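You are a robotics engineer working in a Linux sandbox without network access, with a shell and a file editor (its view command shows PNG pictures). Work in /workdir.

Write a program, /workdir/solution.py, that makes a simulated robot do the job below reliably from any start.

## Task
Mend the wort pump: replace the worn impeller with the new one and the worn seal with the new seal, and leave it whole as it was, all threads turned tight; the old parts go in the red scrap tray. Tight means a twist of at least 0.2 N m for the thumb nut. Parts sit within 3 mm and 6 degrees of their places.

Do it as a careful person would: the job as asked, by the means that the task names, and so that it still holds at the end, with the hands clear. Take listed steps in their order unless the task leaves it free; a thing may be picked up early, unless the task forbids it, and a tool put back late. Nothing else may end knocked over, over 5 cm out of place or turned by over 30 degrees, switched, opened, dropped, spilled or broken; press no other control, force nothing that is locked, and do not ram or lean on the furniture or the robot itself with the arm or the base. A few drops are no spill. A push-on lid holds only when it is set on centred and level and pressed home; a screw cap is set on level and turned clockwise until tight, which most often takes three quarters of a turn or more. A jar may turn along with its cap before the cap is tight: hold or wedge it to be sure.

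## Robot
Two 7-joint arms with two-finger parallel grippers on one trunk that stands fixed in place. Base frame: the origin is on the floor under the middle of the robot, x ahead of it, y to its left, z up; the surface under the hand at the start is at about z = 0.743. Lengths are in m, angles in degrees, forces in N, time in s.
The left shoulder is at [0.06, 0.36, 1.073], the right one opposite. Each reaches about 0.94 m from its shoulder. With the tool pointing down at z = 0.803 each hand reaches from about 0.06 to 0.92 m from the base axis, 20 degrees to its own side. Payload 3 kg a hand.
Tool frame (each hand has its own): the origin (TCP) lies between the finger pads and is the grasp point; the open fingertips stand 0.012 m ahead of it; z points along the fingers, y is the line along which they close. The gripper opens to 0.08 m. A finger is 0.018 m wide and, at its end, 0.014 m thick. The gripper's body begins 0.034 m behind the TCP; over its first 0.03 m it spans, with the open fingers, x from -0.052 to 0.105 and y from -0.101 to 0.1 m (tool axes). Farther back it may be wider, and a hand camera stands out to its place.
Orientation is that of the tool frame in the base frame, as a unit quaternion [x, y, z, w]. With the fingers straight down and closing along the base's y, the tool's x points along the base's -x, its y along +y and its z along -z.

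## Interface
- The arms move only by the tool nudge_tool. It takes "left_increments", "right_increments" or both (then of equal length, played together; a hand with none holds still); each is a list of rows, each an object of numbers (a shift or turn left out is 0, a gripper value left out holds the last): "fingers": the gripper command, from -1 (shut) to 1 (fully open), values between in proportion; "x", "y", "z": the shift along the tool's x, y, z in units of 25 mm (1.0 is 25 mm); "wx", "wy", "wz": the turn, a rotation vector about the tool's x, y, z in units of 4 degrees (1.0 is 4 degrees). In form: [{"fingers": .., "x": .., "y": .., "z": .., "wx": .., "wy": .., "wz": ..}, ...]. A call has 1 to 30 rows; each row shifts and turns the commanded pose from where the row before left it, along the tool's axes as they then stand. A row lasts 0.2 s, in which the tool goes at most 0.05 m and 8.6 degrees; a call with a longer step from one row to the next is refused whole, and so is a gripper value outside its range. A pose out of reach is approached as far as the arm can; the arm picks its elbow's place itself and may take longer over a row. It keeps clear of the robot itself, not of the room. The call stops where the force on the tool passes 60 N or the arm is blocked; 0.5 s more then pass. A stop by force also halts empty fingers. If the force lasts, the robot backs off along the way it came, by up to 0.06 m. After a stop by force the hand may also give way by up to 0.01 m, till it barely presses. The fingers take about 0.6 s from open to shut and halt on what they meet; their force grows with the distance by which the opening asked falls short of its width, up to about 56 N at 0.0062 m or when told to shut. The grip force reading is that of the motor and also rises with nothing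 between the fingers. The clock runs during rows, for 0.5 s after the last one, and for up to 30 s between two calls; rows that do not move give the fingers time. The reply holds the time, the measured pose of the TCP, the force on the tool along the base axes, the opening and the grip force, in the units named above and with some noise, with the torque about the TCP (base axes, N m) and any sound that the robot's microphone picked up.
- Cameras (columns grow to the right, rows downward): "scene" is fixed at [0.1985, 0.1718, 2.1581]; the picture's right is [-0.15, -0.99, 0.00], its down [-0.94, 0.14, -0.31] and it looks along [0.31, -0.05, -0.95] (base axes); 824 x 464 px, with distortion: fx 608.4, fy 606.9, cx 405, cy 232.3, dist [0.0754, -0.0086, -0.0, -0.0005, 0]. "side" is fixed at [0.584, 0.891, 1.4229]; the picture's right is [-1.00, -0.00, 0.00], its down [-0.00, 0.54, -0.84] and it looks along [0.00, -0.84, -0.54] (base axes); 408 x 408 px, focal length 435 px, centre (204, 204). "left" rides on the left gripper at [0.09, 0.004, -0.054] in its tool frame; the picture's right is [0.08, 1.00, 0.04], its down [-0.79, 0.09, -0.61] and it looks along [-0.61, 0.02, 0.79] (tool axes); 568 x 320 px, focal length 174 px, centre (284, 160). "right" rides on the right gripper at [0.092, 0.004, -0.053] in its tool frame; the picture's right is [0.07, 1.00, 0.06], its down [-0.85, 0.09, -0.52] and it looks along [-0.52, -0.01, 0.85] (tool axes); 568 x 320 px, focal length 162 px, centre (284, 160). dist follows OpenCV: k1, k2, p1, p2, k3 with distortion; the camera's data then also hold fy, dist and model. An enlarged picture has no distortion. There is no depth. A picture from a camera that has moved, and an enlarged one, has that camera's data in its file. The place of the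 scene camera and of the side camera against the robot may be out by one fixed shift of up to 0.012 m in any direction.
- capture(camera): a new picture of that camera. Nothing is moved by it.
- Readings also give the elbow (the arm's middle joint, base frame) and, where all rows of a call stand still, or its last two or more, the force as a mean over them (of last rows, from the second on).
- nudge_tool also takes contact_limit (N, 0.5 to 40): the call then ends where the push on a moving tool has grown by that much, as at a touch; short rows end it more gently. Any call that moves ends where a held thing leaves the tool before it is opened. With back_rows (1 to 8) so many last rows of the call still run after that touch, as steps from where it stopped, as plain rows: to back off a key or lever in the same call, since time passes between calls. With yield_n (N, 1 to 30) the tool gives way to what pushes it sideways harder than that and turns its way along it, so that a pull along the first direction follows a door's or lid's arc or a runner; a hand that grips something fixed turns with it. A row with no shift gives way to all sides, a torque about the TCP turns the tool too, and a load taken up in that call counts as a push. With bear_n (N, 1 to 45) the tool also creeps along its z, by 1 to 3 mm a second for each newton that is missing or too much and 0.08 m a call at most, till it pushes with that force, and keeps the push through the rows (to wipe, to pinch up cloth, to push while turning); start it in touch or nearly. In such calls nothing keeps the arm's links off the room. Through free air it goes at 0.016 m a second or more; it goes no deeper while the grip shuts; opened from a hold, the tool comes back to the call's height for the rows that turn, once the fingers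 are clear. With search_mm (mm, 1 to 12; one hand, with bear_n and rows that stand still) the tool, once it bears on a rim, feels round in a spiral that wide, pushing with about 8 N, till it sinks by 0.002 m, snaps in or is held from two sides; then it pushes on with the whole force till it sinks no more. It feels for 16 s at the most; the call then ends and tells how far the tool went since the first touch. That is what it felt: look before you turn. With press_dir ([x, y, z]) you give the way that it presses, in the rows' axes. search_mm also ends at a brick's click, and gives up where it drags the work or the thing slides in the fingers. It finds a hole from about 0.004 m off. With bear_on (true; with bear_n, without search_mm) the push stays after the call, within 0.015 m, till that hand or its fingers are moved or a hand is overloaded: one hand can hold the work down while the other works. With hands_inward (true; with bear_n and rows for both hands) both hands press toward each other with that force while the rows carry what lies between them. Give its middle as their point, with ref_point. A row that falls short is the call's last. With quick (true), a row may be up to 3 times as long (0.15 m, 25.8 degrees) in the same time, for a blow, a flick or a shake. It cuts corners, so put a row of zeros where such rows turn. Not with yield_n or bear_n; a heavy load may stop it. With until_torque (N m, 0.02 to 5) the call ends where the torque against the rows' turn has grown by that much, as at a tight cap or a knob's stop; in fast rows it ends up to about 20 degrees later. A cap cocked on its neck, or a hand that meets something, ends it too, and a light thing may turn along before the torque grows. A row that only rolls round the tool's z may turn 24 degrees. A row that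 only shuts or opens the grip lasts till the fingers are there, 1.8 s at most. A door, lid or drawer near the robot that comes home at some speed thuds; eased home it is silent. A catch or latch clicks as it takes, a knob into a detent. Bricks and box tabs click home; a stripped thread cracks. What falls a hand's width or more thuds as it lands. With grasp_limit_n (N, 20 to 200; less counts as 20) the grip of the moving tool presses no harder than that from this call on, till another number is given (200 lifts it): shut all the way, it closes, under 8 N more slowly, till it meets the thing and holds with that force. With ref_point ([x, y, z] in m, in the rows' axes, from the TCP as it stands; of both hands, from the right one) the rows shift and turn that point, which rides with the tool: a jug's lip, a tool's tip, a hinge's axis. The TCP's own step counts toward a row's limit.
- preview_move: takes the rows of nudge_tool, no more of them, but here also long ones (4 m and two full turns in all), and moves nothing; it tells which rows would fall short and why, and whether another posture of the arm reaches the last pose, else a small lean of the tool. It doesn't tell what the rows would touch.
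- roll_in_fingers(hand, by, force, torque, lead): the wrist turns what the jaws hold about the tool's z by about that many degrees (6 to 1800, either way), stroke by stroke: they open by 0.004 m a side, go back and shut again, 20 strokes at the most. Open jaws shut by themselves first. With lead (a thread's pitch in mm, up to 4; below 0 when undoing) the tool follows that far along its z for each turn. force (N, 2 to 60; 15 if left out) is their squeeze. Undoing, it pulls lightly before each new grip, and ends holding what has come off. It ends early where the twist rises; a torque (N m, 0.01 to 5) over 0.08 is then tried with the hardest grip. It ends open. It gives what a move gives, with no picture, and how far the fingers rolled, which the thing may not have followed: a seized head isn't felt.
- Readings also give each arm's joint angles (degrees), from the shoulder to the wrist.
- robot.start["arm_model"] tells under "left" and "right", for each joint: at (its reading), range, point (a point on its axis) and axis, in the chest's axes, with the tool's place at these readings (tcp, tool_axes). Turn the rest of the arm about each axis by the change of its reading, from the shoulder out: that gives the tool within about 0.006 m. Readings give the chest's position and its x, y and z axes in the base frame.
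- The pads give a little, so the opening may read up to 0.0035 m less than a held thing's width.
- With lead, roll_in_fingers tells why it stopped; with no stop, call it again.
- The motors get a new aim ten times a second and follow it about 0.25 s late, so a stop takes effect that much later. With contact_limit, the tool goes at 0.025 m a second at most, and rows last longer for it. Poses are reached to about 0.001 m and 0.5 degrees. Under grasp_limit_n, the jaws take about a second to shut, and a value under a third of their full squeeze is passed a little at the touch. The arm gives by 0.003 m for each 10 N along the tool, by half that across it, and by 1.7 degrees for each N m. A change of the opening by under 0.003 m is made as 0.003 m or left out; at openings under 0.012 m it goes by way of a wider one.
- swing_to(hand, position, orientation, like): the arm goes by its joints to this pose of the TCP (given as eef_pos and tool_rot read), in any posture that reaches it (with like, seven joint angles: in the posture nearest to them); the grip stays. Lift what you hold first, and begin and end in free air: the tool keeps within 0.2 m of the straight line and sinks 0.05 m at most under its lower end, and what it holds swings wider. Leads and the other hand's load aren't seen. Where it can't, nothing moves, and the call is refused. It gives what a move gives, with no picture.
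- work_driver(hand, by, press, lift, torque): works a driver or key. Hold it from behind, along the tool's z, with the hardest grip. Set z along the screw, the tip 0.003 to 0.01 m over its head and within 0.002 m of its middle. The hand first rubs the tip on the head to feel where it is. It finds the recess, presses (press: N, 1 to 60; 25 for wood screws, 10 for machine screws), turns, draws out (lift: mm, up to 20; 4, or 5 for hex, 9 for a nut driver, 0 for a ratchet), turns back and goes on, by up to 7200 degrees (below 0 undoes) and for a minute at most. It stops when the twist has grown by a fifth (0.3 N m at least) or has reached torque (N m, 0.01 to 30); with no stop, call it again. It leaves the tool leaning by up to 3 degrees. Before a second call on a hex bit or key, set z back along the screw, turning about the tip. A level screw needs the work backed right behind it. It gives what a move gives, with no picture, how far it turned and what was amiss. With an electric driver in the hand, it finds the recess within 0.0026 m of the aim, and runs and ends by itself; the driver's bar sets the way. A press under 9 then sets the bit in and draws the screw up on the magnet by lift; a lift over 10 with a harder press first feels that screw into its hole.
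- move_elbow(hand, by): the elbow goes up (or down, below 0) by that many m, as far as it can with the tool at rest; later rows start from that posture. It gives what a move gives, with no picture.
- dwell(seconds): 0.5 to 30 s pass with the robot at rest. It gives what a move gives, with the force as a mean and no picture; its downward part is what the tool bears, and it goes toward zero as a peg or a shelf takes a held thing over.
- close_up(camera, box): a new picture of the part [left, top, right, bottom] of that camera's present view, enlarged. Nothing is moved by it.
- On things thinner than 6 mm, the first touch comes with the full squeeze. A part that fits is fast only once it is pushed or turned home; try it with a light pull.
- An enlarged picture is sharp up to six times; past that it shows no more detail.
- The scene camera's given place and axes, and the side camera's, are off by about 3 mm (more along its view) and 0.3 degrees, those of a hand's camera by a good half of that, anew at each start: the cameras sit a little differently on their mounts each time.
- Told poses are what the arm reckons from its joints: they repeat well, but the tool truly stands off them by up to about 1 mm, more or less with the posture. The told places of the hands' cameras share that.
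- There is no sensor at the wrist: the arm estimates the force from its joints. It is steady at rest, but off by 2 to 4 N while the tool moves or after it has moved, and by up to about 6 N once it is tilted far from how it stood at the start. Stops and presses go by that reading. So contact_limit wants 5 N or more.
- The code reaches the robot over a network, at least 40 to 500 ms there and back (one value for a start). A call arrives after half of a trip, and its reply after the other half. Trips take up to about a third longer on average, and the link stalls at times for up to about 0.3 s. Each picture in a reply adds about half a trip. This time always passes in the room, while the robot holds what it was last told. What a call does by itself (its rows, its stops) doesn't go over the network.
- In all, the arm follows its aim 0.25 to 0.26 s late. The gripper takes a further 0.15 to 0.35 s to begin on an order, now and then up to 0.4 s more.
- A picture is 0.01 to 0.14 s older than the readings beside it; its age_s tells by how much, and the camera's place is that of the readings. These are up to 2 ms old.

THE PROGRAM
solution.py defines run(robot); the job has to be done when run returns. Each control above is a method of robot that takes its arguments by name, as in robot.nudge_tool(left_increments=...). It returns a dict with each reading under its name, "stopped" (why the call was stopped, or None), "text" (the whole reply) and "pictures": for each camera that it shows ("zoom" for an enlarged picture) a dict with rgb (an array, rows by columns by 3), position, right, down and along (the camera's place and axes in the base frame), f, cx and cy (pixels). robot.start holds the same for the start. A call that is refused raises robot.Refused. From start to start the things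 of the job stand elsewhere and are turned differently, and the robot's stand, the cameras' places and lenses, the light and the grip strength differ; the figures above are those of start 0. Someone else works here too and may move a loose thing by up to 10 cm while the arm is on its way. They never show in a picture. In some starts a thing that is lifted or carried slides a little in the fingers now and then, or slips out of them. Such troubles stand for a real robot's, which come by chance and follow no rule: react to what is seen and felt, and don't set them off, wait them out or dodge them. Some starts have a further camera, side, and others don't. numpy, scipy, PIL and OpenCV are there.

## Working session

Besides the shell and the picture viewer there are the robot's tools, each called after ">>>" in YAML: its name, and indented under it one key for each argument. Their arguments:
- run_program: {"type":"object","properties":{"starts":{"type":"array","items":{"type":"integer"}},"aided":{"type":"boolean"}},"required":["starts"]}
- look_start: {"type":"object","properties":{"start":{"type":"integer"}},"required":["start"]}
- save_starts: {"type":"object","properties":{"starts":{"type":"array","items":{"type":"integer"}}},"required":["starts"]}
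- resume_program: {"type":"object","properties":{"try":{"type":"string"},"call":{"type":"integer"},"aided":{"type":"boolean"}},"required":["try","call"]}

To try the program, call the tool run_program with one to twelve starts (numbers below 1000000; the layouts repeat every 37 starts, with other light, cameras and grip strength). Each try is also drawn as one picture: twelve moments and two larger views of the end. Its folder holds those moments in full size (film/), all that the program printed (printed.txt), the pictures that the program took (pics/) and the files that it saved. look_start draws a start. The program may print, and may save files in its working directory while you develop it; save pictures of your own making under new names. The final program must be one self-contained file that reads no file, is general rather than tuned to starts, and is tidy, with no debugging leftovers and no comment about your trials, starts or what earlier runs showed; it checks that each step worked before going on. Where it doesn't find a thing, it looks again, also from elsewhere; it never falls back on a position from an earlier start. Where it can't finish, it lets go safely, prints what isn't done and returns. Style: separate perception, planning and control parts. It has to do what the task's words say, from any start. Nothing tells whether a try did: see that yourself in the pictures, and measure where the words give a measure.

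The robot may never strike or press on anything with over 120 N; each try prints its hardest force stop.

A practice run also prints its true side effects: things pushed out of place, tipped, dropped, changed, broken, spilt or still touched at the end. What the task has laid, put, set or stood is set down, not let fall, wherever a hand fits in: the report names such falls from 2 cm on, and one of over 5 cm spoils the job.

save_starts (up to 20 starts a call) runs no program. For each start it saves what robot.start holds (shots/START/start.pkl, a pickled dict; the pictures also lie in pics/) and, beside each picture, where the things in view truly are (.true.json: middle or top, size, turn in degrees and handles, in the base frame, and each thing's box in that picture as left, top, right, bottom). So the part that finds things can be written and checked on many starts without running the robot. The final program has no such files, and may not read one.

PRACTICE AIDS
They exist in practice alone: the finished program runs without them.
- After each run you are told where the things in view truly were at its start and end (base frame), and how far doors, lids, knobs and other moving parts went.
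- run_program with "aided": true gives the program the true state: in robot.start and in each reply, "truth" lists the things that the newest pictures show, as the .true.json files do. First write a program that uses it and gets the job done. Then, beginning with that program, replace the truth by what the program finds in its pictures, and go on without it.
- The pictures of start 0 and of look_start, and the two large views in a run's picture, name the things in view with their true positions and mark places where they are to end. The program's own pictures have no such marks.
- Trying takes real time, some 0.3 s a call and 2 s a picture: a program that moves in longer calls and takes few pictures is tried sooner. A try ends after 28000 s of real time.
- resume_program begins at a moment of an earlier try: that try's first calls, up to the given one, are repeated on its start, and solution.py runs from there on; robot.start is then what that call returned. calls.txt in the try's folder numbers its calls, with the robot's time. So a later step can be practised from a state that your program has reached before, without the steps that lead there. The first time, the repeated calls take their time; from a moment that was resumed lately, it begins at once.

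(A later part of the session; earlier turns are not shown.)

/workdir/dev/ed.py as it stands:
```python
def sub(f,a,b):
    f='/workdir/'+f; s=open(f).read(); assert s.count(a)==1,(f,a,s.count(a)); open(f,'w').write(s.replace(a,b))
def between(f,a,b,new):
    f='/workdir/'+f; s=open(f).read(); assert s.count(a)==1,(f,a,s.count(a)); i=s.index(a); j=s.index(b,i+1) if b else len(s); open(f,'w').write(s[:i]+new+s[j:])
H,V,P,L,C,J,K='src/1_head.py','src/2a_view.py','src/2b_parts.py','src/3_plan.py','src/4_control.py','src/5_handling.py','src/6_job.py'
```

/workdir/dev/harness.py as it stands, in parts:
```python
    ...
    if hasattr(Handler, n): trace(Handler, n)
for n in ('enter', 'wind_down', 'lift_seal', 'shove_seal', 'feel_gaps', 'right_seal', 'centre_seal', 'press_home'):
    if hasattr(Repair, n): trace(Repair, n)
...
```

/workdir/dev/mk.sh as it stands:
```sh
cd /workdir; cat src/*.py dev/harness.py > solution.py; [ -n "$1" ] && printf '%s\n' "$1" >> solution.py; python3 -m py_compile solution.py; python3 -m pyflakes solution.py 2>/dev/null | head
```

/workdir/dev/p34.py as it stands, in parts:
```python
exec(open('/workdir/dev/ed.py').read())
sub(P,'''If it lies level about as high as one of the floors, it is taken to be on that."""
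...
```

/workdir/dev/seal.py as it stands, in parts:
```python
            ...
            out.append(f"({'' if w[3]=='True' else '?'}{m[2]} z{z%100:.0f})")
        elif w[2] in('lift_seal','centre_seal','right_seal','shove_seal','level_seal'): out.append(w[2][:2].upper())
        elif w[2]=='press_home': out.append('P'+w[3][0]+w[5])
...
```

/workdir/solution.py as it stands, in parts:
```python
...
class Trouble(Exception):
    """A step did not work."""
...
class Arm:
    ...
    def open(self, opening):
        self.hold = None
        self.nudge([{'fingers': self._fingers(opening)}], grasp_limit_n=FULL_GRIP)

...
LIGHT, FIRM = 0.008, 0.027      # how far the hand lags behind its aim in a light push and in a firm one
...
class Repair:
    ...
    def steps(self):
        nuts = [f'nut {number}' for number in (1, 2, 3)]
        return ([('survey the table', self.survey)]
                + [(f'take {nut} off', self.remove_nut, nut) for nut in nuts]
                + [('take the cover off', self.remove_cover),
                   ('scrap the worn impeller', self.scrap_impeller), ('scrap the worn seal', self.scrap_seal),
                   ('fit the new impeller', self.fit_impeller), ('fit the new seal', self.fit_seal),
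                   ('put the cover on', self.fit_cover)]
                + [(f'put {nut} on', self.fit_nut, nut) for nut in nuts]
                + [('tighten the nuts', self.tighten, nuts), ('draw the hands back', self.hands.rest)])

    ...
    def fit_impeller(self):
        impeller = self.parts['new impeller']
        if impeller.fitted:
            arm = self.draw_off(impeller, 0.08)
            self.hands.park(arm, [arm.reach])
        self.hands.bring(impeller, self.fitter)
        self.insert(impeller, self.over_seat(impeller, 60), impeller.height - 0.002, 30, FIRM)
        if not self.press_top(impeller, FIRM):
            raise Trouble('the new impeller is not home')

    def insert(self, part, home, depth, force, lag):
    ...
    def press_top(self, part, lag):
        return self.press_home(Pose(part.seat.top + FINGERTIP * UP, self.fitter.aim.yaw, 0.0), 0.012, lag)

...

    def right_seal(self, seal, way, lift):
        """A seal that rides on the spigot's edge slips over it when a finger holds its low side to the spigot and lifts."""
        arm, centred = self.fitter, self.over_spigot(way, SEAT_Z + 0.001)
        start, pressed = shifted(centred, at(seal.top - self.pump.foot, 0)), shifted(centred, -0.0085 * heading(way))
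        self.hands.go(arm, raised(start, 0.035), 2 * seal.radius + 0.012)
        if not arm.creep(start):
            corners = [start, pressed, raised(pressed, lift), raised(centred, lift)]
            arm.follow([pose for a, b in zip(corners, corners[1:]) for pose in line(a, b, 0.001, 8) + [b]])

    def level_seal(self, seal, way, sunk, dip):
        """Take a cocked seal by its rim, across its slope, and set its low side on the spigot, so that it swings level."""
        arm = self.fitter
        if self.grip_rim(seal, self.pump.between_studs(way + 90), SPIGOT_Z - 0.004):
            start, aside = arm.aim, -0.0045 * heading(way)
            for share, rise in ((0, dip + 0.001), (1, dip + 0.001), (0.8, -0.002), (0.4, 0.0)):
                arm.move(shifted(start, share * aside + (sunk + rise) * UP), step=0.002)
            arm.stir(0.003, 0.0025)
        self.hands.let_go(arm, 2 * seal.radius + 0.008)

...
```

```bash
cd /workdir && cat src/1_head.py && cat src/5_handling.py
```

```text
"""Mend the wort pump: new impeller and seal in, worn ones in the scrap tray, cover back on and nuts tight.

After the model of the work come four parts: perception (pictures to places), planning (places to hand poses),
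control (hand poses to robot calls) and the job, which strings them together and checks each step.
Lengths are in m and angles in degrees, in the robot's base frame.
"""
from collections import namedtuple
from functools import cached_property, partial
from itertools import permutations, product

import cv2
import numpy as np
from scipy import ndimage
from scipy.optimize import least_squares
from scipy.spatial.transform import Rotation

# ======================================================================================================
# Model
# ======================================================================================================

# The pump at scale 1; the scale is measured. *_Z are heights over the table.
PLATE_SIDE, PLATE_R, PLATE_Z, FLANGE_R, FLANGE_Z = 0.144, 0.09, 0.005, 0.063, 0.1295
SEAT_Z, SPIGOT_R, SPIGOT_Z, PIN_Z = 0.1343, 0.0247, 0.143, 0.156
STUD_CIRCLE, STUD_ANGLES, STUD_Z = 0.05145, np.array([180, 65, -65]), 0.160
BETWEEN_STUDS = np.array([22, 32, 43, 90, 137, 148, 158])
IMPELLER_Z, COVER_Z, INLET_R, BORE_R, LUG_R = 0.157, 0.2058, 0.0115, 0.0083, 0.0092
NUT_SEATED_Z, NUT_ENTERED_Z, PITCH = 0.1886, 0.195, 0.001

# Each kind of part at scale 1: its size, how wide it is between the fingers and how far below its top it is taken.
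Kind = namedtuple('Kind', 'radius height top_radius foot_radius grip_width grip_depth')
NUT = Kind(0.0136, 0.0412, 0.0136, 0.0075, 0.026, 0.002)
COVER = Kind(0.073, 0.0665, 0.0127, 0.039, 0.023, 0.0152)
IMPELLER = Kind(0.0226, 0.0433, 0.0226, 0.0161, 0.044, -0.001)
SEAL = Kind(0.030, 0.005, 0.030, 0.030, 0.005, -0.0078)
# The tilts in which each kind comes to rest: upright, on its side and on its head.
LYING = 77.5
TILTS = {NUT: (0, LYING, 180), IMPELLER: (0, LYING, 180), COVER: (0, 106, 117), SEAL: (0,)}

# The surroundings, which do not scale.
ROUGH_TABLE_Z = 0.743
WORK_MIDDLE, WORK_REACH = (0.68, 0.0), (0.48, 0.85)       # the part of the room ahead that is looked at
REST_H, TRAY_FLOOR, TRAY_H = 0.016, 0.004, 0.033

FINGERTIP = 0.012      # how far the fingertips stand ahead of the TCP
SIDES = ('left', 'right')
UP = np.array([0.0, 0.0, 1.0])

# A hand pose: the TCP, the turn about the vertical and the lean about the fingers' closing line.
Pose = namedtuple('Pose', 'pos yaw lean')
# Where a part belongs on the pump: the middle of its top and its yaw.
Seat = namedtuple('Seat', 'top yaw')
# The scrap tray: the middle of its floor, the heading of its long side and its size.
Tray = namedtuple('Tray', 'middle yaw length width')


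class Trouble(Exception):
    """A step did not work."""


class Refusal(Trouble):
    """The robot refused a call."""


class Missing(Trouble):
    """A part was looked for everywhere in vain."""


class Pump:
    """The fixed body of the pump: the foot of its axis, its scale and the heading of the cover's outlet."""

    def __init__(self, foot, scale, outlet):
        self.foot, self.scale, self.outlet = foot, scale, outlet

    def axis(self, height):
        return self.foot + height * self.scale * UP

    def studs(self, height):
        return self.axis(height) + STUD_CIRCLE * self.scale * heading(self.outlet + STUD_ANGLES)

    def carries(self, part):
        return bool(apart(part.top, self.foot) < FLANGE_R * self.scale and part.top[2] > self.axis(FLANGE_Z)[2])

    def between_studs(self, angle):
        """The nearest direction to this one in which fingers on either side of the axis clear the studs."""
        return angle + min(wrap(self.outlet + BETWEEN_STUDS - angle, 180), key=abs)


class Part:
    """A loose part as last known: the middle of its top, and its own axes, of which the last points up when it stands."""

    def __init__(self, name, kind, scale, seat=None, fitted=False):
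        self.name, self.kind, self.scale = name, kind, scale
        self.radius, self.height, self.top_radius, self.foot_radius, self.grip_width, self.grip_depth = scale * np.array(kind)
        self.seat = seat
        self.top, self.axes = (seat.top, about_z(seat.yaw)) if seat else (None, np.eye(3))
        self.fitted = fitted        # whether it is on the pump
        self.felt = fitted          # whether its place is known better than one picture can tell
        self.lost = False           # whether it has to be searched for

    foot = property(lambda self: self.top - self.height * self.axes[:, 2])
    middle = property(lambda self: (self.top + self.foot) / 2)
    yaw = property(lambda self: bearing(self.axes[:, 0]))
    tilt = property(lambda self: tilt_of(self.axes))
    worn = property(lambda self: self.name.startswith('worn'))
    fallen = property(lambda self: self.kind is not SEAL and self.tilt > 45)

    def rise(self, tilt):
        """How high the middle of its top is over its lowest point, at this tilt."""
        tilt = np.radians(tilt)
        return max(self.height * np.cos(tilt) + self.foot_radius * np.sin(tilt), self.top_radius * np.sin(tilt))


def heading(angle):
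    """Level unit vectors at these angles from the x axis."""
    angle = np.radians(angle)
    return np.stack([np.cos(angle), np.sin(angle), np.zeros_like(angle)], axis=-1)


def bearing(vector):
    return float(np.degrees(np.arctan2(vector[1], vector[0])))


def wrap(angle, period=360):
    return (angle + period / 2) % period - period / 2


def unit(vectors):
    return vectors / np.linalg.norm(vectors, axis=-1, keepdims=True)


def at(point, z):
    """The point at height z over or under this one."""
    return np.array([point[0], point[1], z])


def apart(a, b):
    """Level distance."""
    return np.linalg.norm(np.asarray(a)[..., :2] - np.asarray(b)[..., :2], axis=-1)


def about_z(angle):
    return np.column_stack([heading(float(angle)), heading(angle + 90.0), UP])


def about(axis, angle):
    return Rotation.from_rotvec(angle * axis, degrees=True).as_matrix()


def tilt_of(axes):
    return np.degrees(np.arccos(np.clip(axes[2, 2], -1, 1)))


def lean_of(tool):
    return np.degrees(np.arcsin(-tool[2, 0]))


def tool_axes(pose):
    return Rotation.from_euler('ZY', [pose.yaw, -pose.lean], degrees=True).as_matrix() @ np.diag([-1.0, 1.0, -1.0])


def shifted(pose, by):
    return pose._replace(pos=pose.pos + by)


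def raised(pose, by):
    return shifted(pose, by * UP)


def turn_between(a, b):
    return np.hypot(a.yaw - b.yaw, a.lean - b.lean)


def line(start, end, step, turn):
    """Evenly spaced poses after start, up to end, no more than step and turn apart."""
    count = max(np.linalg.norm(end.pos - start.pos) / step, turn_between(start, end) / turn)
    shares = np.linspace(0, 1, int(np.ceil(max(count, 1))) + 1)[1:]
    return [Pose(*(a + (b - a) * share for a, b in zip(start, end))) for share in shares]


# ======================================================================================================
# The job
# ======================================================================================================

# The share of a part's outline that must show: where the part is expected, anywhere else, and to need no further look.
SEEN, FOUND, SURE = 0.5, 0.65, 0.75
HOVER = 0.06                # how far above a grip the hand looks at the part
TRIES = 5


def attempt(action, *arguments):
    """Returns what went wrong, or None. A picture that nothing can be fitted to counts as a setback too."""
    try:
        action(*arguments)
    except (Trouble, ValueError, IndexError) as setback:
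        print(f'Setback: {setback}.')
        return setback
    return None


def gather(looks):
    """The sightings of one look after another, until one is beyond doubt."""
    sightings = []
    for look in looks:
        sightings += look
        if any(sighting.support > SURE for sighting in look):
            break
    return sightings


class Handler:
    """Finds, takes, carries and sets down parts with either hand. One hand works at a time; the other rests."""

    def __init__(self, robot):
        link = Link(robot)
        self.arms = {side: Arm(link, side) for side in SIDES}
        self.cameras = {side: Camera(link, side, arm) for side, arm in self.arms.items()}
        self.scene = Camera(link, 'scene')
        self.bench = None
        self.overview = None    # the scene camera's view of the table as it was at first
        self.balked = None      # the held part, if it met something where it was to be set down
        self.mirages = []       # the tops of sightings that did not bear a nearer look

    @property
    def fitter(self):
        """The arm that works on the pump."""
        return self.nearest_arm(self.bench.pump.studs(0))

    def reaches(self, first):
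        return [first.reach] + [arm.reach for arm in self.arms.values() if arm is not first]

    def nearest_arm(self, points):
        return min(self.arms.values(), key=lambda arm: apart(points, arm.reach.shoulder).max())

    def rest(self, but=None):
        for arm in self.arms.values():
            if arm is not but and apart(arm.pos, arm.reach.rest().pos) > 0.03:
                arm.travel(*plan_path(arm.reach, arm.aim, arm.reach.rest(), self.bench))

    def go(self, arm, goal, opening=None):
        self.rest(but=arm)
        arm.travel(*plan_path(arm.reach, arm.aim, goal, self.bench, arm.hold), opening)

    def can_carry(self, arm, goal):
        """A steep lean may bring a joint to its end: then the robot is asked."""
        return abs(goal.lean) < 25 or arm.can_fly(plan_path(arm.reach, arm.aim, raised(goal, HOVER), self.bench, arm.hold) + [goal])

    # ---- Looking

    def calibrate(self):
        """Draw both hands back and see by their fingers how their cameras sit."""
        for side, arm in self.arms.items():
            camera, rest = self.cameras[side], arm.reach.rest()
            for yaw in (0, 40, -40):
                arm.fly([rest._replace(yaw=yaw)], 0.08)
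                error = camera_error(camera.close(arm.pos, 0.036))
                if error is not None:
                    camera.error = camera.error + error
                    break

    def survey(self):
        """Find the pump, the tray and the room on the table. Returns the tops of the nuts."""
        for guess in pump_candidates(self.scene.whole()):
            view = self.scene.close(guess.axis(0.17), 0.1)
            found = measure_pump([view], guess, 0.008, 0)
            if found:
                break
        else:
            raise Trouble('the pump was not seen')
        rough = found[0]
        self.map_bench(rough)
        self.bench.parts = [Part('cover', COVER, rough.scale, Seat(rough.axis(COVER_Z + 0.02), 0.0))]
        arm, views = self.fitter, []
        for yaw in sorted(arm.reach.yaws(rough.foot, 120, rough.outlet + 60), reverse=arm.side == 'left'):
            self.go(arm, Pose(rough.axis(COVER_Z) + 0.07 * UP, yaw, 0.0), 0.08)
            views.append(self.cameras[arm.side].close(rough.axis(NUT_SEATED_Z), 0.065))
        found = measure_pump(views, rough, 0.028, 0.028)
        if not found:
            raise Trouble('the pump could not be measured')
        seen, knobs = found
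        lean = least_lean(arm.reach, [seen.axis(COVER_Z)])
        top_z = self.feel_height(arm, [seen.axis(COVER_Z)], lean)
        spots = plan_spots([arm.reach], Part('fingers', NUT, 1), self.bench)
        table_z = self.feel_height(arm, [at(spot, seen.foot[2]) for spot in spots], lean)
        pump = Pump(at(seen.foot, table_z), (top_z - table_z) / COVER_Z, seen.outlet)
        self.scene.error = self.scene.error + fixed_camera_error(view, rough, pump)
        self.map_bench(pump)
        return knobs + pump.axis(COVER_Z) - seen.axis(COVER_Z)

    def map_bench(self, pump):
        self.rest()
        self.overview = self.scene.whole()
        views = [self.overview] + [view for camera in self.cameras.values() for view in (camera.first, camera.whole())
                                   if view.shows(table_round(pump)).mean() > 0.2]
        tray = next(filter(None, (find_tray(view, pump) for view in views)), None)
        if not tray:
            raise Trouble('the scrap tray was not seen')
        floor = box_of_shifts((tray.length / 2 - 0.01, tray.width / 2 - 0.01, 0), 0.02) @ about_z(tray.yaw).T
        known = [(*point, 0.005) for point in tray.middle + floor + TRAY_H * UP]
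        for arm in self.arms.values():
            arm.reach.table_z = pump.foot[2]
        self.bench = Bench(pump, tray, [], *map_table(views, pump, known + [(*pump.axis(COVER_Z), PLATE_R * pump.scale)]))

    def feel_height(self, arm, points, lean):
        """The height of a surface, felt with the fingertips at one of these points where it was seen."""
        for point in points:
            pose = touch_pose(arm.reach, point, lean)
            self.go(arm, raised(pose, 0.04), 0.012)
            if not arm.creep(raised(pose, 0.008)):
                arm.touch(raised(pose, -0.012))
            if not arm.push(0.004) and abs(arm.pos[2] - pose.pos[2]) < 0.008:
                return point[2] + arm.pos[2] - pose.pos[2]
        raise Trouble('nothing was felt where a surface was seen')

    def unclaimed(self, part, sightings):
        """The fair sightings over the table that are not of another part of the same kind."""
        others = [other for other in self.bench.parts if other is not part and other.kind is part.kind and not other.lost]
        return [seen for seen in sightings if seen.support > SEEN and apart(self.bench.spots, seen.top).min() < 0.15
                and all(apart(seen.top - part.height / 2 * seen.axes[:, 2], other.middle) > part.radius for other in others)]

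    def accept(self, part, sightings):
        """Put the part where it was best seen. Returns whether it was seen at all."""
        if sightings:
            part.top, part.axes, _ = max(sightings, key=lambda sighting: sighting.support)
            part.felt = part.lost = False
            part.fitted = part.kind is not NUT and self.bench.pump.carries(part)
        return bool(sightings)

    def glimpse(self, arm, part):
        """Sightings of a part from the hand that hovers over it."""
        view = self.cameras[arm.side].close(part.middle, part.radius + 0.03)
        if part.kind is SEAL:
            return self.unclaimed(part, find_ring(view, part, part.top, self.bench.table_z + np.array([0, TRAY_FLOOR, REST_H])))
        tilts = sorted(TILTS[part.kind], key=lambda tilt: abs(tilt - part.tilt))
        place = at(part.middle, part.top[2] - part.rise(tilts[0]))
        finders = [partial(find_resting, tilt=tilt, place=place, reach=0.025) for tilt in tilts]
        return gather(self.unclaimed(part, find(view, part)) for find in ([finders[0], find_drawn] if part.fitted else finders))

    def look_on_pump(self, part):
        """See how a part lies on the pump, from further sides if need be. Returns whether it is there."""
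        def look_from(yaw):
            self.go(arm, Pose(above, yaw, 0.0), 0.08)
            return self.glimpse(arm, part)

        arm, above = self.fitter, part.seat.top + (HOVER + FINGERTIP) * UP
        yaws = sorted(arm.reach.yaws(above, 90, arm.aim.yaw), key=lambda yaw: abs(yaw - arm.aim.yaw))
        return self.accept(part, gather(map(look_from, yaws)))

    def confirm(self, arm, part, learn=False):
        """Sight a part; where its place was known by touch and it is seen near there, that place stands.

        With learn, the difference is put down to the camera.
        """
        top, axes, felt = part.top, part.axes, part.felt
        if not self.accept(part, self.glimpse(arm, part)):
            return False
        if felt and np.linalg.norm(top - part.top) < (0.005 if learn else 0.002):
            if learn:
                self.cameras[arm.side].learn(top - part.top)
            part.top, part.felt = top, True
            if part.kind is NUT or np.abs(axes - part.axes).max() < 0.025:
                part.axes = axes
        return True

    def search(self, part):
        """Look for a part: in its seat if it was lost near there, where the scene has changed, and then all over."""
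        last = part.top, part.axes
        if part.lost and apart(part.top, part.seat.top) < 0.06 and not self.doubt(part.seat.top):
            part.top, part.axes = part.seat.top, about_z(part.seat.yaw)
            if self.look_on_pump(part):
                return
        part.top, part.axes = last
        self.rest()
        changes = find_changes(self.overview, self.scene.whole(), self.bench.table_z + 0.025) if part.lost else []
        likely, every = plan_search(part, self.bench, changes)
        passes = ((likely, False), (likely[:4], True), (every, False), (every, True))
        for patches, from_hands in passes if len(self.mirages) < 3 * TRIES else ():
            looks = (self.scan(self.camera_over(place, from_hands), part, place, reach) for place, reach in patches)
            if self.accept(part, [sighting for sighting in gather(looks) if sighting.support > FOUND]):
                return
        raise Missing(f'the {part.name} was not found')

    def doubt(self, top):
        return 0.1 * sum(np.linalg.norm(top - mirage) < 0.01 for mirage in self.mirages)

    def camera_over(self, place, from_hands):
        """Get a free view of the place, for the scene camera or for that of the nearer hand. Returns the camera."""
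        if not from_hands:
            self.rest()
            return self.scene
        arm = self.nearest_arm(place)
        self.go(arm, plan_lookout(arm.reach, place, self.bench), 0.08)
        return self.cameras[arm.side]

    def scan(self, camera, part, place, reach):
        """Sightings of a part on one patch. A seal is put half way between its floor and the height of its rest."""
        def on_its_floor(top, axes, support):
            top = view.at_height(top, top[2] + max(self.bench.floor_z(top) - place[2], REST_H / 2 * (part.kind is SEAL)))
            return Sighting(top, axes, support - self.doubt(top))

        view = camera.close(place, max(reach, 0.12) + max(part.radius, part.height))
        return gather(self.unclaimed(part, [on_its_floor(*seen) for seen in find_resting(view, part, tilt, place, reach)])
                      for tilt in (TILTS[part.kind] if reach < 0.1 or apart(place, part.top) < 0.3 else (0,)))

    def gauge(self, arm):
        """See how the held part sits, and follow what it has slid since the last look. Seen end on, its swing does not show."""
        part, before = arm.hold.part, arm.hold.seen
        view = self.cameras[arm.side].close(part.middle, part.radius + 0.02)
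        for sunk, least in ((0, SURE if part.fallen else SEEN), (0.016, FOUND + 0.1 * part.fallen)):
            top, axes, support = find_held(view, part, part.top - sunk * UP, part.axes)[0]
            if support > least:
                break
        else:
            arm.shut()
            return
        if part.kind is SEAL:
            part.top, part.axes = top, axes
        elif before:
            sight, shift = unit(top - view.place), top - arm.pos - arm.axes @ before[0]
            swing = np.eye(3) if abs(sight @ part.axes[:, 2]) > 0.93 else axes @ (arm.axes @ before[1]).T
            if np.linalg.norm(np.cross(shift, sight)) < 0.0008 and np.linalg.norm(swing[:2, 2]) < 0.03:
                return
            part.top, part.axes = part.top + shift, swing @ part.axes
        arm.hold = Hold(part, arm.pos, arm.axes, ((top - arm.pos) @ arm.axes, arm.axes.T @ axes))

    def check_tray(self, arm):
        """Look at the tray from the hand that holds a part over it. Returns whether it is seen in its place."""
        bench = self.bench
        tray = find_tray_again(self.cameras[arm.side].whole(), bench.pump, bench.tray)
        if tray and apart(tray.middle, bench.tray.middle) < 0.012 and abs(tray.yaw - bench.tray.yaw) < 8:
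            return True
        if not tray:
            self.park(arm, [arm.reach])
            self.rest()
            tray = find_tray_again(self.scene.whole(), bench.pump, bench.tray)
        if not tray:
            raise Trouble('the scrap tray was not seen')
        bench.move_tray(tray)
        return False

    # ---- Moving parts

    def grasp(self, arm, part, grip):
        """Go down to the grip and shut. Returns whether the part is held; if not, the hand is open above it again."""
        above, width = arm.aim, width_in(grip, part)
        arm.move(raised(grip, 0.035))
        arm.creep(grip)
        if arm.pos[2] < grip.pos[2] + 0.003 and abs(arm.shut() - width) < 0.0015 + 0.06 * width:
            if part.kind is not SEAL:
                part.top = part.top + arm.centred(part.middle) - part.middle
            arm.hold = Hold(part, arm.pos, arm.axes)
            self.gauge(arm)
            return True
        arm.open(opening_for(part))
        arm.move(above)
        return False

    def seize(self, part, first, lean=0, cost=None):
        """Grip a part where it stands, with this arm if that can. Returns the arm that holds it."""
        misses, failed = 0, []
        for _ in range(2 * TRIES):
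            grip, planned = plan_grip(self.reaches(first), part, self.bench, lean, cost, failed), part.top
            arm = grip and self.arms[grip.reach.side]
            if grip and attempt(self.go, arm, raised(grip.pose, HOVER), opening_for(part)):
                failed.append(grip.pose)
            elif not grip or misses == 2 or not (self.confirm(arm, part) or part.fitted):
                self.mirages.append(planned)
                part.lost, misses, failed = True, 0, failed + [grip.pose] if grip else []
                self.search(part)
            elif np.linalg.norm(planned - part.top) < 0.015:
                pose = amend_grip(grip, part, self.bench)
                if pose and self.grasp(arm, part, pose):
                    return arm
                misses, failed = misses + 1, failed + [grip.pose]
        raise Trouble(f'the {part.name} could not be gripped')

    def bring(self, part, arm, lean=0, cost=None):
        """Get a part into this hand with about this lean, if need be by way of a place that is handier."""
        for _ in range(TRIES):
            taker = self.seize(part, arm, lean, cost)
            if taker is arm and abs(arm.hold.lean - lean) + arm.hold.tilt * (part.kind is not SEAL) < 8:
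                return
            self.park(taker, [taker.reach, arm.reach])
        raise Trouble(f'the {part.name} could not be got into the {arm.side} hand')

    def let_go(self, arm, opening=None):
        """Stop pressing, open and rise."""
        opening = opening or opening_for(arm.hold.part)
        arm.ease()
        arm.open(opening)
        arm.fly([raised(arm.aim, 0.005), raised(arm.aim, 0.015), raised(arm.aim, HOVER)])

    def set_down(self, arm, pose):
        """Stand the held part where this pose was to put it, and see that it is there.

        A part that meets the table early in a second place hangs lower than was thought; so does a cover held by a lug.
        """
        part = arm.hold.part
        foot = arm.hold.placed(pose.pos, tool_axes(pose))[0] - arm.hold.depth * UP
        self.gauge(arm)
        pose = arm.hold.pose_for(foot + arm.hold.depth * UP, pose.yaw)
        arm.move(raised(pose, 0.03))
        if not arm.creep(raised(pose, 0.012)):
            arm.touch(raised(pose, -0.015))
        elif not (part is self.balked or part.kind is COVER and arm.hold.tilt > 15):
            self.balked, self.bench.spots = part, self.bench.spots[apart(self.bench.spots, foot) > part.radius + 0.02]
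            raise Trouble(f'something is in the way of the {part.name}')
        self.balked = None
        self.let_go(arm)
        part.top = at(part.middle if part.fallen else part.foot, foot[2] + part.height)
        part.axes, part.felt = about_z(part.yaw), part.kind is not SEAL
        if not self.confirm(arm, part, learn=abs(arm.aim.lean) < 18):
            part.lost = True
            self.search(part)

    def park(self, arm, reaches):
        """Stand the held part on the table where these arms can take it."""
        for spot in plan_spots(reaches, arm.hold.part, self.bench):
            pose = plan_set_down(arm.reach, arm.hold, arm.aim.yaw, [spot], self.bench)
            if pose and self.can_carry(arm, pose):
                self.go(arm, raised(pose, HOVER))
                return self.set_down(arm, pose)
        raise Trouble(f'no room to put the {arm.hold.part.name} down')

    def free_hands(self):
        """Get the hands empty and clear of the work."""
        for arm in self.arms.values():
            if apart(arm.pos, arm.reach.rest().pos) > 0.03 or arm.hold:
                arm.take_aim()
                if arm.hold and not arm.hold.part.fitted:
                    arm.move(arm.reach.nearest(raised(arm.aim, HOVER)), step=0.004)
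                    self.park(arm, [arm.reach])
                else:
                    self.let_go(arm, min(arm.width + 0.008, 0.08))

    def lower_loads(self):
        """As a last resort, leave what is still held on whatever is under it."""
        for arm in self.arms.values():
            if arm.hold:
                arm.touch(arm.aim._replace(pos=at(arm.aim.pos, self.bench.table_z)))
                self.let_go(arm)

    def recover(self):
        """After a mishap: free the hands, search for what is lost, and take a nut that has fallen on the pump off it."""
        self.free_hands()
        for part in self.bench.parts if self.bench else []:
            if part.lost:
                self.search(part)
            if part.kind is NUT and not part.fitted and self.bench.pump.carries(part):
                arm = self.seize(part, self.fitter)
                self.park(arm, [arm.reach])

    def scrap(self, part):
        """Put a part into the tray, from the hand that holds it or from the table."""
        for _ in range(2 * TRIES):
            nearest = self.nearest_arm(self.bench.tray.middle)
            places = tray_places(nearest.reach, part, self.bench.tray)
            arm = next((arm for arm in self.arms.values() if arm.hold), None)
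            if not arm and self.bench.in_tray(part.middle, part.radius):
                return
            arm = arm or self.seize(part, nearest, least_lean(nearest.reach, places[:1], 0.008))
            pose = plan_set_down(arm.reach, arm.hold, arm.aim.yaw, places, self.bench)
            if not (pose and self.can_carry(arm, pose)):
                self.park(arm, [arm.reach, nearest.reach])
                continue
            self.go(arm, raised(pose, HOVER))
            if self.check_tray(arm):
                self.set_down(arm, pose)
        raise Trouble(f'the {part.name} did not get into the tray')
```

```bash
cd /workdir && sed -n 285,355p src/6_job.py && cat src/4_control.py
```

```text
            if arm.creep(end, 0.003):
                arm.move(shifted(arm.aim, 0.001 * heading(way) + 0.003 * UP), step=0.001)
                arm.creep(raised(end, 0.003), 0.003)
            arm.move(shifted(arm.aim, -0.002 * heading(way)))

    def pick_seal_off(self, seal):
        """Take a seal off the pump by its wall. One that is round the spigot is first lifted on top of it, off centre."""
        arm = self.fitter
        for _ in range(2 * TRIES):
            grip = plan_perched_grip(arm.reach, seal, self.bench)
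            if grip:
                pose, opening = grip
                self.hands.go(arm, raised(pose, HOVER), opening)
                if self.hands.grasp(arm, seal, pose):
                    seal.fitted = False
                    if not arm.creep(raised(arm.aim, 0.04)):
                        return
                    seal.fitted = True
                    self.hands.let_go(arm)
            elif 0.005 < apart(seal.top, self.pump.foot):
                self.shove_seal(seal)
            else:
                self.lift_seal(seal, self.pump.outlet + BETWEEN_STUDS[0], SEAT_Z, 0.0105 * seal.scale, 0.008)
            self.expect(seal)
        raise Trouble(f'the {seal.name} does not come off')

    def scrap_seal(self):
        worn = self.parts['worn seal']
        if worn.fitted:
            if not worn.felt:
                self.expect(worn)
            self.pick_seal_off(worn)
        self.hands.scrap(worn)

    def fit_seal(self):
        """Lay the seal on the pump, then coax it over the spigot according to how it is seen to lie.

        One that has gone out of sight when pressed may have slipped past its seat, and is lifted and pressed again.
        """
        seal, pressed, lifted = self.parts['new seal'], False, False
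        if not seal.fitted:
            self.hands.bring(seal, self.fitter)
            self.lay_seal(seal)
        for _ in range(2 * TRIES):
            self.expect(seal)
            sunk = self.pump.axis(SPIGOT_Z)[2] - seal.foot[2]
            dip = seal.radius * np.sin(np.radians(seal.tilt))
            slope = bearing(seal.top - self.pump.foot + seal.radius * seal.axes[:, 2])
            low = self.pump.between_studs(slope)
            if plan_perched_grip(self.fitter.reach, seal, self.bench):
                self.pick_seal_off(seal)
                self.lay_seal(seal)
            elif seal.tilt > 5 and sunk + dip > 0.0035:
                self.level_seal(seal, slope, sunk, dip)
            elif not self.press_seal(seal, low, FIRM if pressed and sunk - dip > 0.001 else LIGHT):
                self.centre_seal(seal, low)
                pressed = True
            else:
                seal.top, seal.axes = seal.seat.top, np.eye(3)
                if not (self.hands.look_on_pump(seal) or lifted):
                    self.lift_seal(seal, low, FLANGE_Z, 0.008, 0.0)
                    lifted = True
                elif seal.tilt < 4:
                    return
        raise Trouble('the new seal does not go home')

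    def lay_seal(self, seal):
        """Lower the seal round the impeller as far as the finger inside it can go, and let it slide down."""
        arm, impeller = self.fitter, self.parts['new impeller']
        top = impeller.top + (FINGERTIP + 0.0008 + seal.grip_depth) * UP
        poses = [arm.hold.pose_for(top, yaw) for yaw in arm.reach.yaws(top, 10)]
# ======================================================================================================
# Control
# ======================================================================================================

FULL_GRIP = 200
TOUCH = 7       # the push that counts as a touch, in N


class Link:
    """Passes calls to the robot and keeps the newest readings."""

    def __init__(self, robot):
        self.robot, self.readings = robot, dict(robot.start)

    def call(self, name, **arguments):
        try:
            reply = getattr(self.robot, name)(**arguments)
        except self.robot.Refused as refusal:
            raise Refusal(f'{name} was refused: {refusal}') from refusal
        self.readings.update(reply)
        return reply


class Arm:
    """Moves one hand. Rows add to the commanded pose, which is not read out, so it is tracked here as the aim."""

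    def __init__(self, link, side):
        self.link, self.side = link, side
        chest = np.array(link.readings['chest position'])
        self.reach = Reach(side, chest + link.readings['arm_model'][side]['point'][0])
        self.hold = None
        self.take_aim()

    def _read(self, name):
        return np.array(self.link.readings[f'{self.side}_{name}'], float)

    pos = property(lambda self: self._read('eef_pos'))
    axes = property(lambda self: Rotation.from_quat(self._read('tool_rot')).as_matrix())
    width = property(lambda self: float(self._read('width')))
    force = property(lambda self: self._read('ft_force'))
    twist = property(lambda self: self._read('torque')[2])

    @property
    def pose(self):
        """The measured pose; the last joint tells which whole turn the yaw is in."""
        axes = self.axes
        roll = self._read('joint angles')[6] * (1 if self.side == 'left' else -1)
        rough = bearing(self.pos - self.reach.shoulder) + roll
        return Pose(self.pos, rough + wrap(bearing(axes[:, 1]) - 90 - rough), lean_of(axes))

    def centred(self, point):
        """The point moved to midway between the fingers, where the middle of a gripped thing must be."""
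        closing = heading(self.pose.yaw + 90)
        return point + closing * (closing @ (self.pos - point))

    def take_aim(self):
        """Reckon the next move from where the hand is measured to be."""
        self.aim, self._aim_axes, self._free_moves = self.pose, self.axes, 0
        if abs(self.aim.lean) < 2:
            self.aim = self.aim._replace(lean=0.0)

    def _trim_aim(self):
        """In free air the hand stands at its aim, give or take friction: average that out over the moves."""
        error = self.pos - self.aim.pos
        self._free_moves = 1 if np.linalg.norm(error) > 0.002 else min(self._free_moves + 1, 8)
        turn = Rotation.from_matrix(self._aim_axes.T @ self.axes).as_rotvec()
        self.aim = shifted(self.aim, error / self._free_moves)
        self._aim_axes = self._aim_axes @ Rotation.from_rotvec(turn / self._free_moves).as_matrix()

    def nudge(self, rows, **options):
        return self._call('nudge_tool', **{f'{self.side}_increments': rows}, **options)

    def _call(self, name, **arguments):
        """Returns why the hand stopped short, or None."""
        reply = self.link.call(name, **arguments)
        stopped = reply['stopped'] or ('out of reach' if 'out of reach' in reply['text'] else None)
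        if self.hold:
            part = self.hold.part
            part.top, part.axes = self.hold.placed(self.pos, self.axes)
            if 'left the tool' in (stopped or '') or self.width < 0.4 * part.grip_width:
                self.hold, part.lost = None, True
                self.take_aim()
                raise Trouble(f'the {part.name} slipped out of the fingers')
        return stopped

    def _rows(self, poses):
        """The rows that lead from the aim through these poses."""
        rows, pos, axes = [], self.aim.pos, self._aim_axes
        for pose in poses:
            shift = axes.T @ (pose.pos - pos) / 0.025
            turn = Rotation.from_matrix(axes.T @ tool_axes(pose)).as_rotvec(degrees=True) / 4
            rows.append(dict(zip(('x', 'y', 'z', 'wx', 'wy', 'wz'), np.round([*shift, *turn], 6).tolist())))
            pos, axes = pose.pos, tool_axes(pose)
        return rows

    def _way(self, corners, step, turn):
        """Poses from corner to corner, as far as they are in reach."""
        return [self.reach.nearest(pose) for start, end in zip([self.aim] + corners, corners) for pose in line(start, end, step, turn)]

    def follow(self, poses, opening=None, **limits):
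        """Go through the poses, a row each, with the fingers going to this opening. Returns why it stopped short, or None."""
        for first in range(0, len(poses), 30):
            rows, end = self._rows(poses[first:first + 30]), poses[:first + 30][-1]
            if opening is not None:
                rows[0]['fingers'] = self._fingers(opening)
            stopped = self.nudge(rows, **limits)
            if stopped and "row's line" in stopped and np.linalg.norm(end.pos - self.aim.pos) > 0.001:
                way = unit(end.pos - self.aim.pos)
                self.aim = shifted(self.aim, way * (way @ (self.pos - self.aim.pos)))
            elif stopped:
                self.take_aim()
            if stopped:
                return stopped
            self.aim, self._aim_axes = end, tool_axes(end)
        return None

    def move(self, pose, step=0.01, turn=8, **options):
        return self.follow(line(self.aim, pose, step, turn), **options)

    def can_fly(self, corners):
        rows = self._rows(self._way(corners, 0.06, 24)[:30])
        return 'fall short' not in self.link.call('preview_move', **{f'{self.side}_increments': rows})['text']

    def fly(self, corners, opening=None):
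        """Go through free air from corner to corner; gently with a load."""
        poses = self._way(corners, 0.018 if self.hold else 0.03, 8)
        stopped = self.follow(poses, opening)
        if stopped and np.linalg.norm(self.pos - poses[-1].pos) > 0.005:
            raise Trouble(f'the {self.side} hand was stopped on its way: {stopped}')
        self._trim_aim()

    def travel(self, up, over, goal, opening=None):
        """Fly up, across and down. The joints take an empty hand a long way, which undoes the twist that rows give the arm."""
        if up.pos[2] > self.aim.pos[2] + 0.001:
            self.fly([up])
        if apart(up.pos, over.pos) > LONG_WAY and not self.hold:
            self._swing(self.reach.nearest(over))
        self.fly([over, goal], opening)

    def _swing(self, pose):
        """Go to the pose by the joints, if the robot finds a way."""
        try:
            stopped = self._call('swing_to', hand=self.side, position=pose.pos.tolist(),
                                 orientation=Rotation.from_matrix(tool_axes(pose)).as_quat().tolist(),
                                 like=[float(angle) for angle in self.reach.posture(pose)])
        except Refusal:
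            return
        self.take_aim()
        if stopped:
            raise Trouble(f'the {self.side} hand was stopped on its way: {stopped}')

    def creep(self, pose, step=0.004):
        """Go slowly toward the pose. Returns whether something was met."""
        return bool(self.move(pose, step, contact_limit=TOUCH))

    def touch(self, pose):
        """Creep at a pace fit to meet something hard."""
        return self.creep(pose, 0.0018)

    def roll(self, yaw, rise=0.0, **limits):
        """Turn about the vertical, rising evenly. Returns why the hand stopped short, or None."""
        end = raised(self.aim, rise)._replace(yaw=yaw)
        if self.aim.lean:
            return self.move(end, **limits)
        return self.follow([self.aim] + line(self.aim, end, 0.01, 22.5), **limits)

    def push(self, depth):
        """Aim this far below the present aim (above it if negative). Returns whether the hand goes along."""
        before, self._free_moves = self.pos[2], 0
        self.move(raised(self.aim, -depth), step=0.003)
        return (before - self.pos[2]) / depth > 0.55

    def press(self, z, most):
        """Push down until the hand stalls at about height z. Returns whether it does before it lags by most."""
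        while self.pos[2] - self.aim.pos[2] < most:
            before = self.pos[2]
            self.push(np.clip(min(before - z, most - before + self.aim.pos[2]), 0.003, 0.009))
            if before - self.pos[2] < 0.0007 and self.pos[2] < z + 0.002 and self.pos[2] - self.aim.pos[2] > 0.005:
                return self.pos[2] > z - 0.0025
        return False

    def ease(self):
        """Stop pushing or pulling."""
        self.move(self.aim._replace(pos=at(self.aim.pos, self.pos[2])))

    def stir(self, depth, radius):
        """Aim this much lower and circle in a widening spiral, so that what the fingers hold slips onto its seat."""
        middle = raised(self.aim, -depth)
        self.follow([shifted(middle, share * radius * heading(1080 * share)) for share in np.linspace(0.15, 1, 24)] + [middle])

    def feel_for_hole(self, force, reach_mm):
        """Bear down and feel round in a spiral until the held part sinks."""
        down = -self.axes[2]
        self.nudge([{'x': 0.0}] * 2, bear_n=force, search_mm=reach_mm, press_dir=down.tolist())
        self.take_aim()

    @staticmethod
    def _fingers(opening):
        return float(np.clip(opening / 0.04 - 1, -1, 1))

    def open(self, opening):
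        self.hold = None
        self.nudge([{'fingers': self._fingers(opening)}], grasp_limit_n=FULL_GRIP)

    def shut(self, force=FULL_GRIP):
        """Returns the width of what is held."""
        self.nudge([{'fingers': -1.0}], grasp_limit_n=force)
        return self.width


class Camera:
    """Takes pictures with the scene camera, or with the one on an arm's hand."""

    def __init__(self, link, name, arm=None):
        self.link, self.name, self.arm = link, name, arm
        self.error = np.zeros(3)        # true place less told place; of a hand's camera, in tool axes
        self._lessons = 0
        self.first, self._first_frame = self._view(link.robot.start['pictures'][name]), self._frame()

    def _frame(self):
        return (self.arm.pos, self.arm.axes) if self.arm else (np.zeros(3), np.eye(3))

    def _view(self, picture):
        pos, axes = self._frame()
        return View(picture, axes @ self.error, (pos, axes, self.arm.width) if self.arm else None)

    def learn(self, miss):
        """Take into the mean error that a thing was truly this far from where it was seen."""
        self._lessons += 1
        self.error = self.error + miss @ self._frame()[1] / self._lessons

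    def whole(self):
        return self._view(self.link.call('capture', camera=self.name)['pictures'][self.name])

    def close(self, point, radius):
        """An enlarged view of what lies within radius of the point."""
        (pos, axes), (first_pos, first_axes) = self._frame(), self._first_frame
        point = first_pos + first_axes @ axes.T @ (point - pos)
        size = np.array(self.first.rgb.shape[1::-1])
        half = np.minimum(max(radius * self.first.focal[0] / max(self.first.depth(point), 0.01), size[1] / 12), size / 2)
        middle = np.clip(self.first.pixels(point), half, size - half)
        box = np.round([*(middle - half), *(middle + half)]).astype(int).tolist()
        return self._view(self.link.call('close_up', camera=self.name, box=box)['pictures']['zoom'])
```

```bash
cd /workdir && cat dev/s.sh dev/l.sh dev/r.sh; cat dev/t_b.py; ls runs | tail -5; ls runs/075_start58; df -h /workdir | tail -1
```

```text
# s.sh RUNPREFIX : summary
for r in /workdir/runs/$1*; do echo "## $(basename $r) $(tail -1 $r/log.txt | cut -c1-50)"; grep -E "TROUBLE|CRASH|Error|TEXT|REFUSED|feel_gaps|False|!MOVED" $r/log.txt | grep -v "False.*search\|heard: thud\|MOVED worn seal\|MOVED new seal" | sed 's/  */ /g; s/\[ /[/g; s/ \]/]/g; s/ mv \[0. 0. 0.\]//; s/^ *\([0-9]*\) [0-9]* /\1 /' | cut -c1-${W:-110} | head -${N:-12}; done
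# l.sh RUN FROM TO [grep]
awk -v a=$2 -v b=$3 '$1>=a && $1<=b' /workdir/runs/$1/log.txt | grep -E "${4:-.}" | sed 's/  */ /g; s/\[ /[/g; s/ \]/]/g; s/ mv \[0. 0. 0.\]//; s/^ *\([0-9]*\) [0-9]* /\1 /' | cut -c1-${W:-135}
# r.sh RUN FROM TO
awk -v a=$2 -v b=$3 '$1>=a && $1<=b' /workdir/runs/$1/raw.txt | sed 's/ q=\[[^]]*\]//; s/ T=[^ ]*//; s/ n=[0-9]*//; s/ f= / /; s/ \[\]//; s/ wz=-\?0 / /; s/the force on the tool //; s/, / /g' | cut -c1-125
exec(open('/workdir/dev/off.py').read())
for run in sys.argv[1:]:
    last=None
    with open(f'/workdir/runs/{run}/rec.pkl','rb') as h:
        while True:
            try: r=pickle.load(h)
            except EOFError: break
            t=r['truth'].get('new impeller')
            if t and t[0]['centre'][2]!=last: last=t[0]['centre'][2]; print(r['call'],last,end=' | ')
    print()
077_start62
078_start58
078_start62
078_start63
078_start65
calls.txt
film
film.png
log.txt
pics
printed.txt
raw.txt
rec.pkl
solution.py
state_0.pkl
state_102.pkl
state_159.pkl
state_230.pkl
state_249.pkl
state_288.pkl
state_340.pkl
state_39.pkl
state_394.pkl
state_430.pkl
state_466.pkl
state_587.pkl
state_610.pkl
state_633.pkl
/dev/vda        252G  6.9G   75G   9% /
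```

```bash
cd /workdir && cat > dev/p35.py <<'EOF'
exec(open('/workdir/dev/ed.py').read())
between(J, "    def right_seal(self", "    def level_seal(self", "")
sub(J, """                   ('fit the new impeller', self.fit_impeller), ('fit the new seal', self.fit_seal),
                   ('put the cover on', self.fit_cover)]""", """                   ('fit the new impeller', self.fit_impeller), ('fit the new seal', self.fit_seal),
                   ('see that the impeller is still home', self.press_impeller), ('put the cover on', self.fit_cover)]""")
sub(J, """        if not self.press_top(impeller, FIRM):
            raise Trouble('the new impeller is not home')
""", """        self.press_impeller()

    def press_impeller(self):
        if not self.press_top(self.parts['new impeller'], FIRM):
            raise Trouble('the new impeller is not home')
""")
sub('dev/harness.py', "'right_seal'", "'level_seal'")
EOF
python3 dev/p35.py && sh dev/mk.sh && cp -r src dev/src_079 && wc -l solution.py
```

```text
Traceback (most recent call last):
  File "/workdir/dev/p35.py", line 2, in <module>
    between(J, "    def right_seal(self", "    def level_seal(self", "")
    ~~~~~~~^^^^^^^^^^^^^^^^^^^^^^^^^^^^^^^^^^^^^^^^^^^^^^^^^^^^^^^^^^^^^
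  File "<string>", line 4, in between
AssertionError: ('/workdir/src/5_handling.py', '    def right_seal(self', 0)
```

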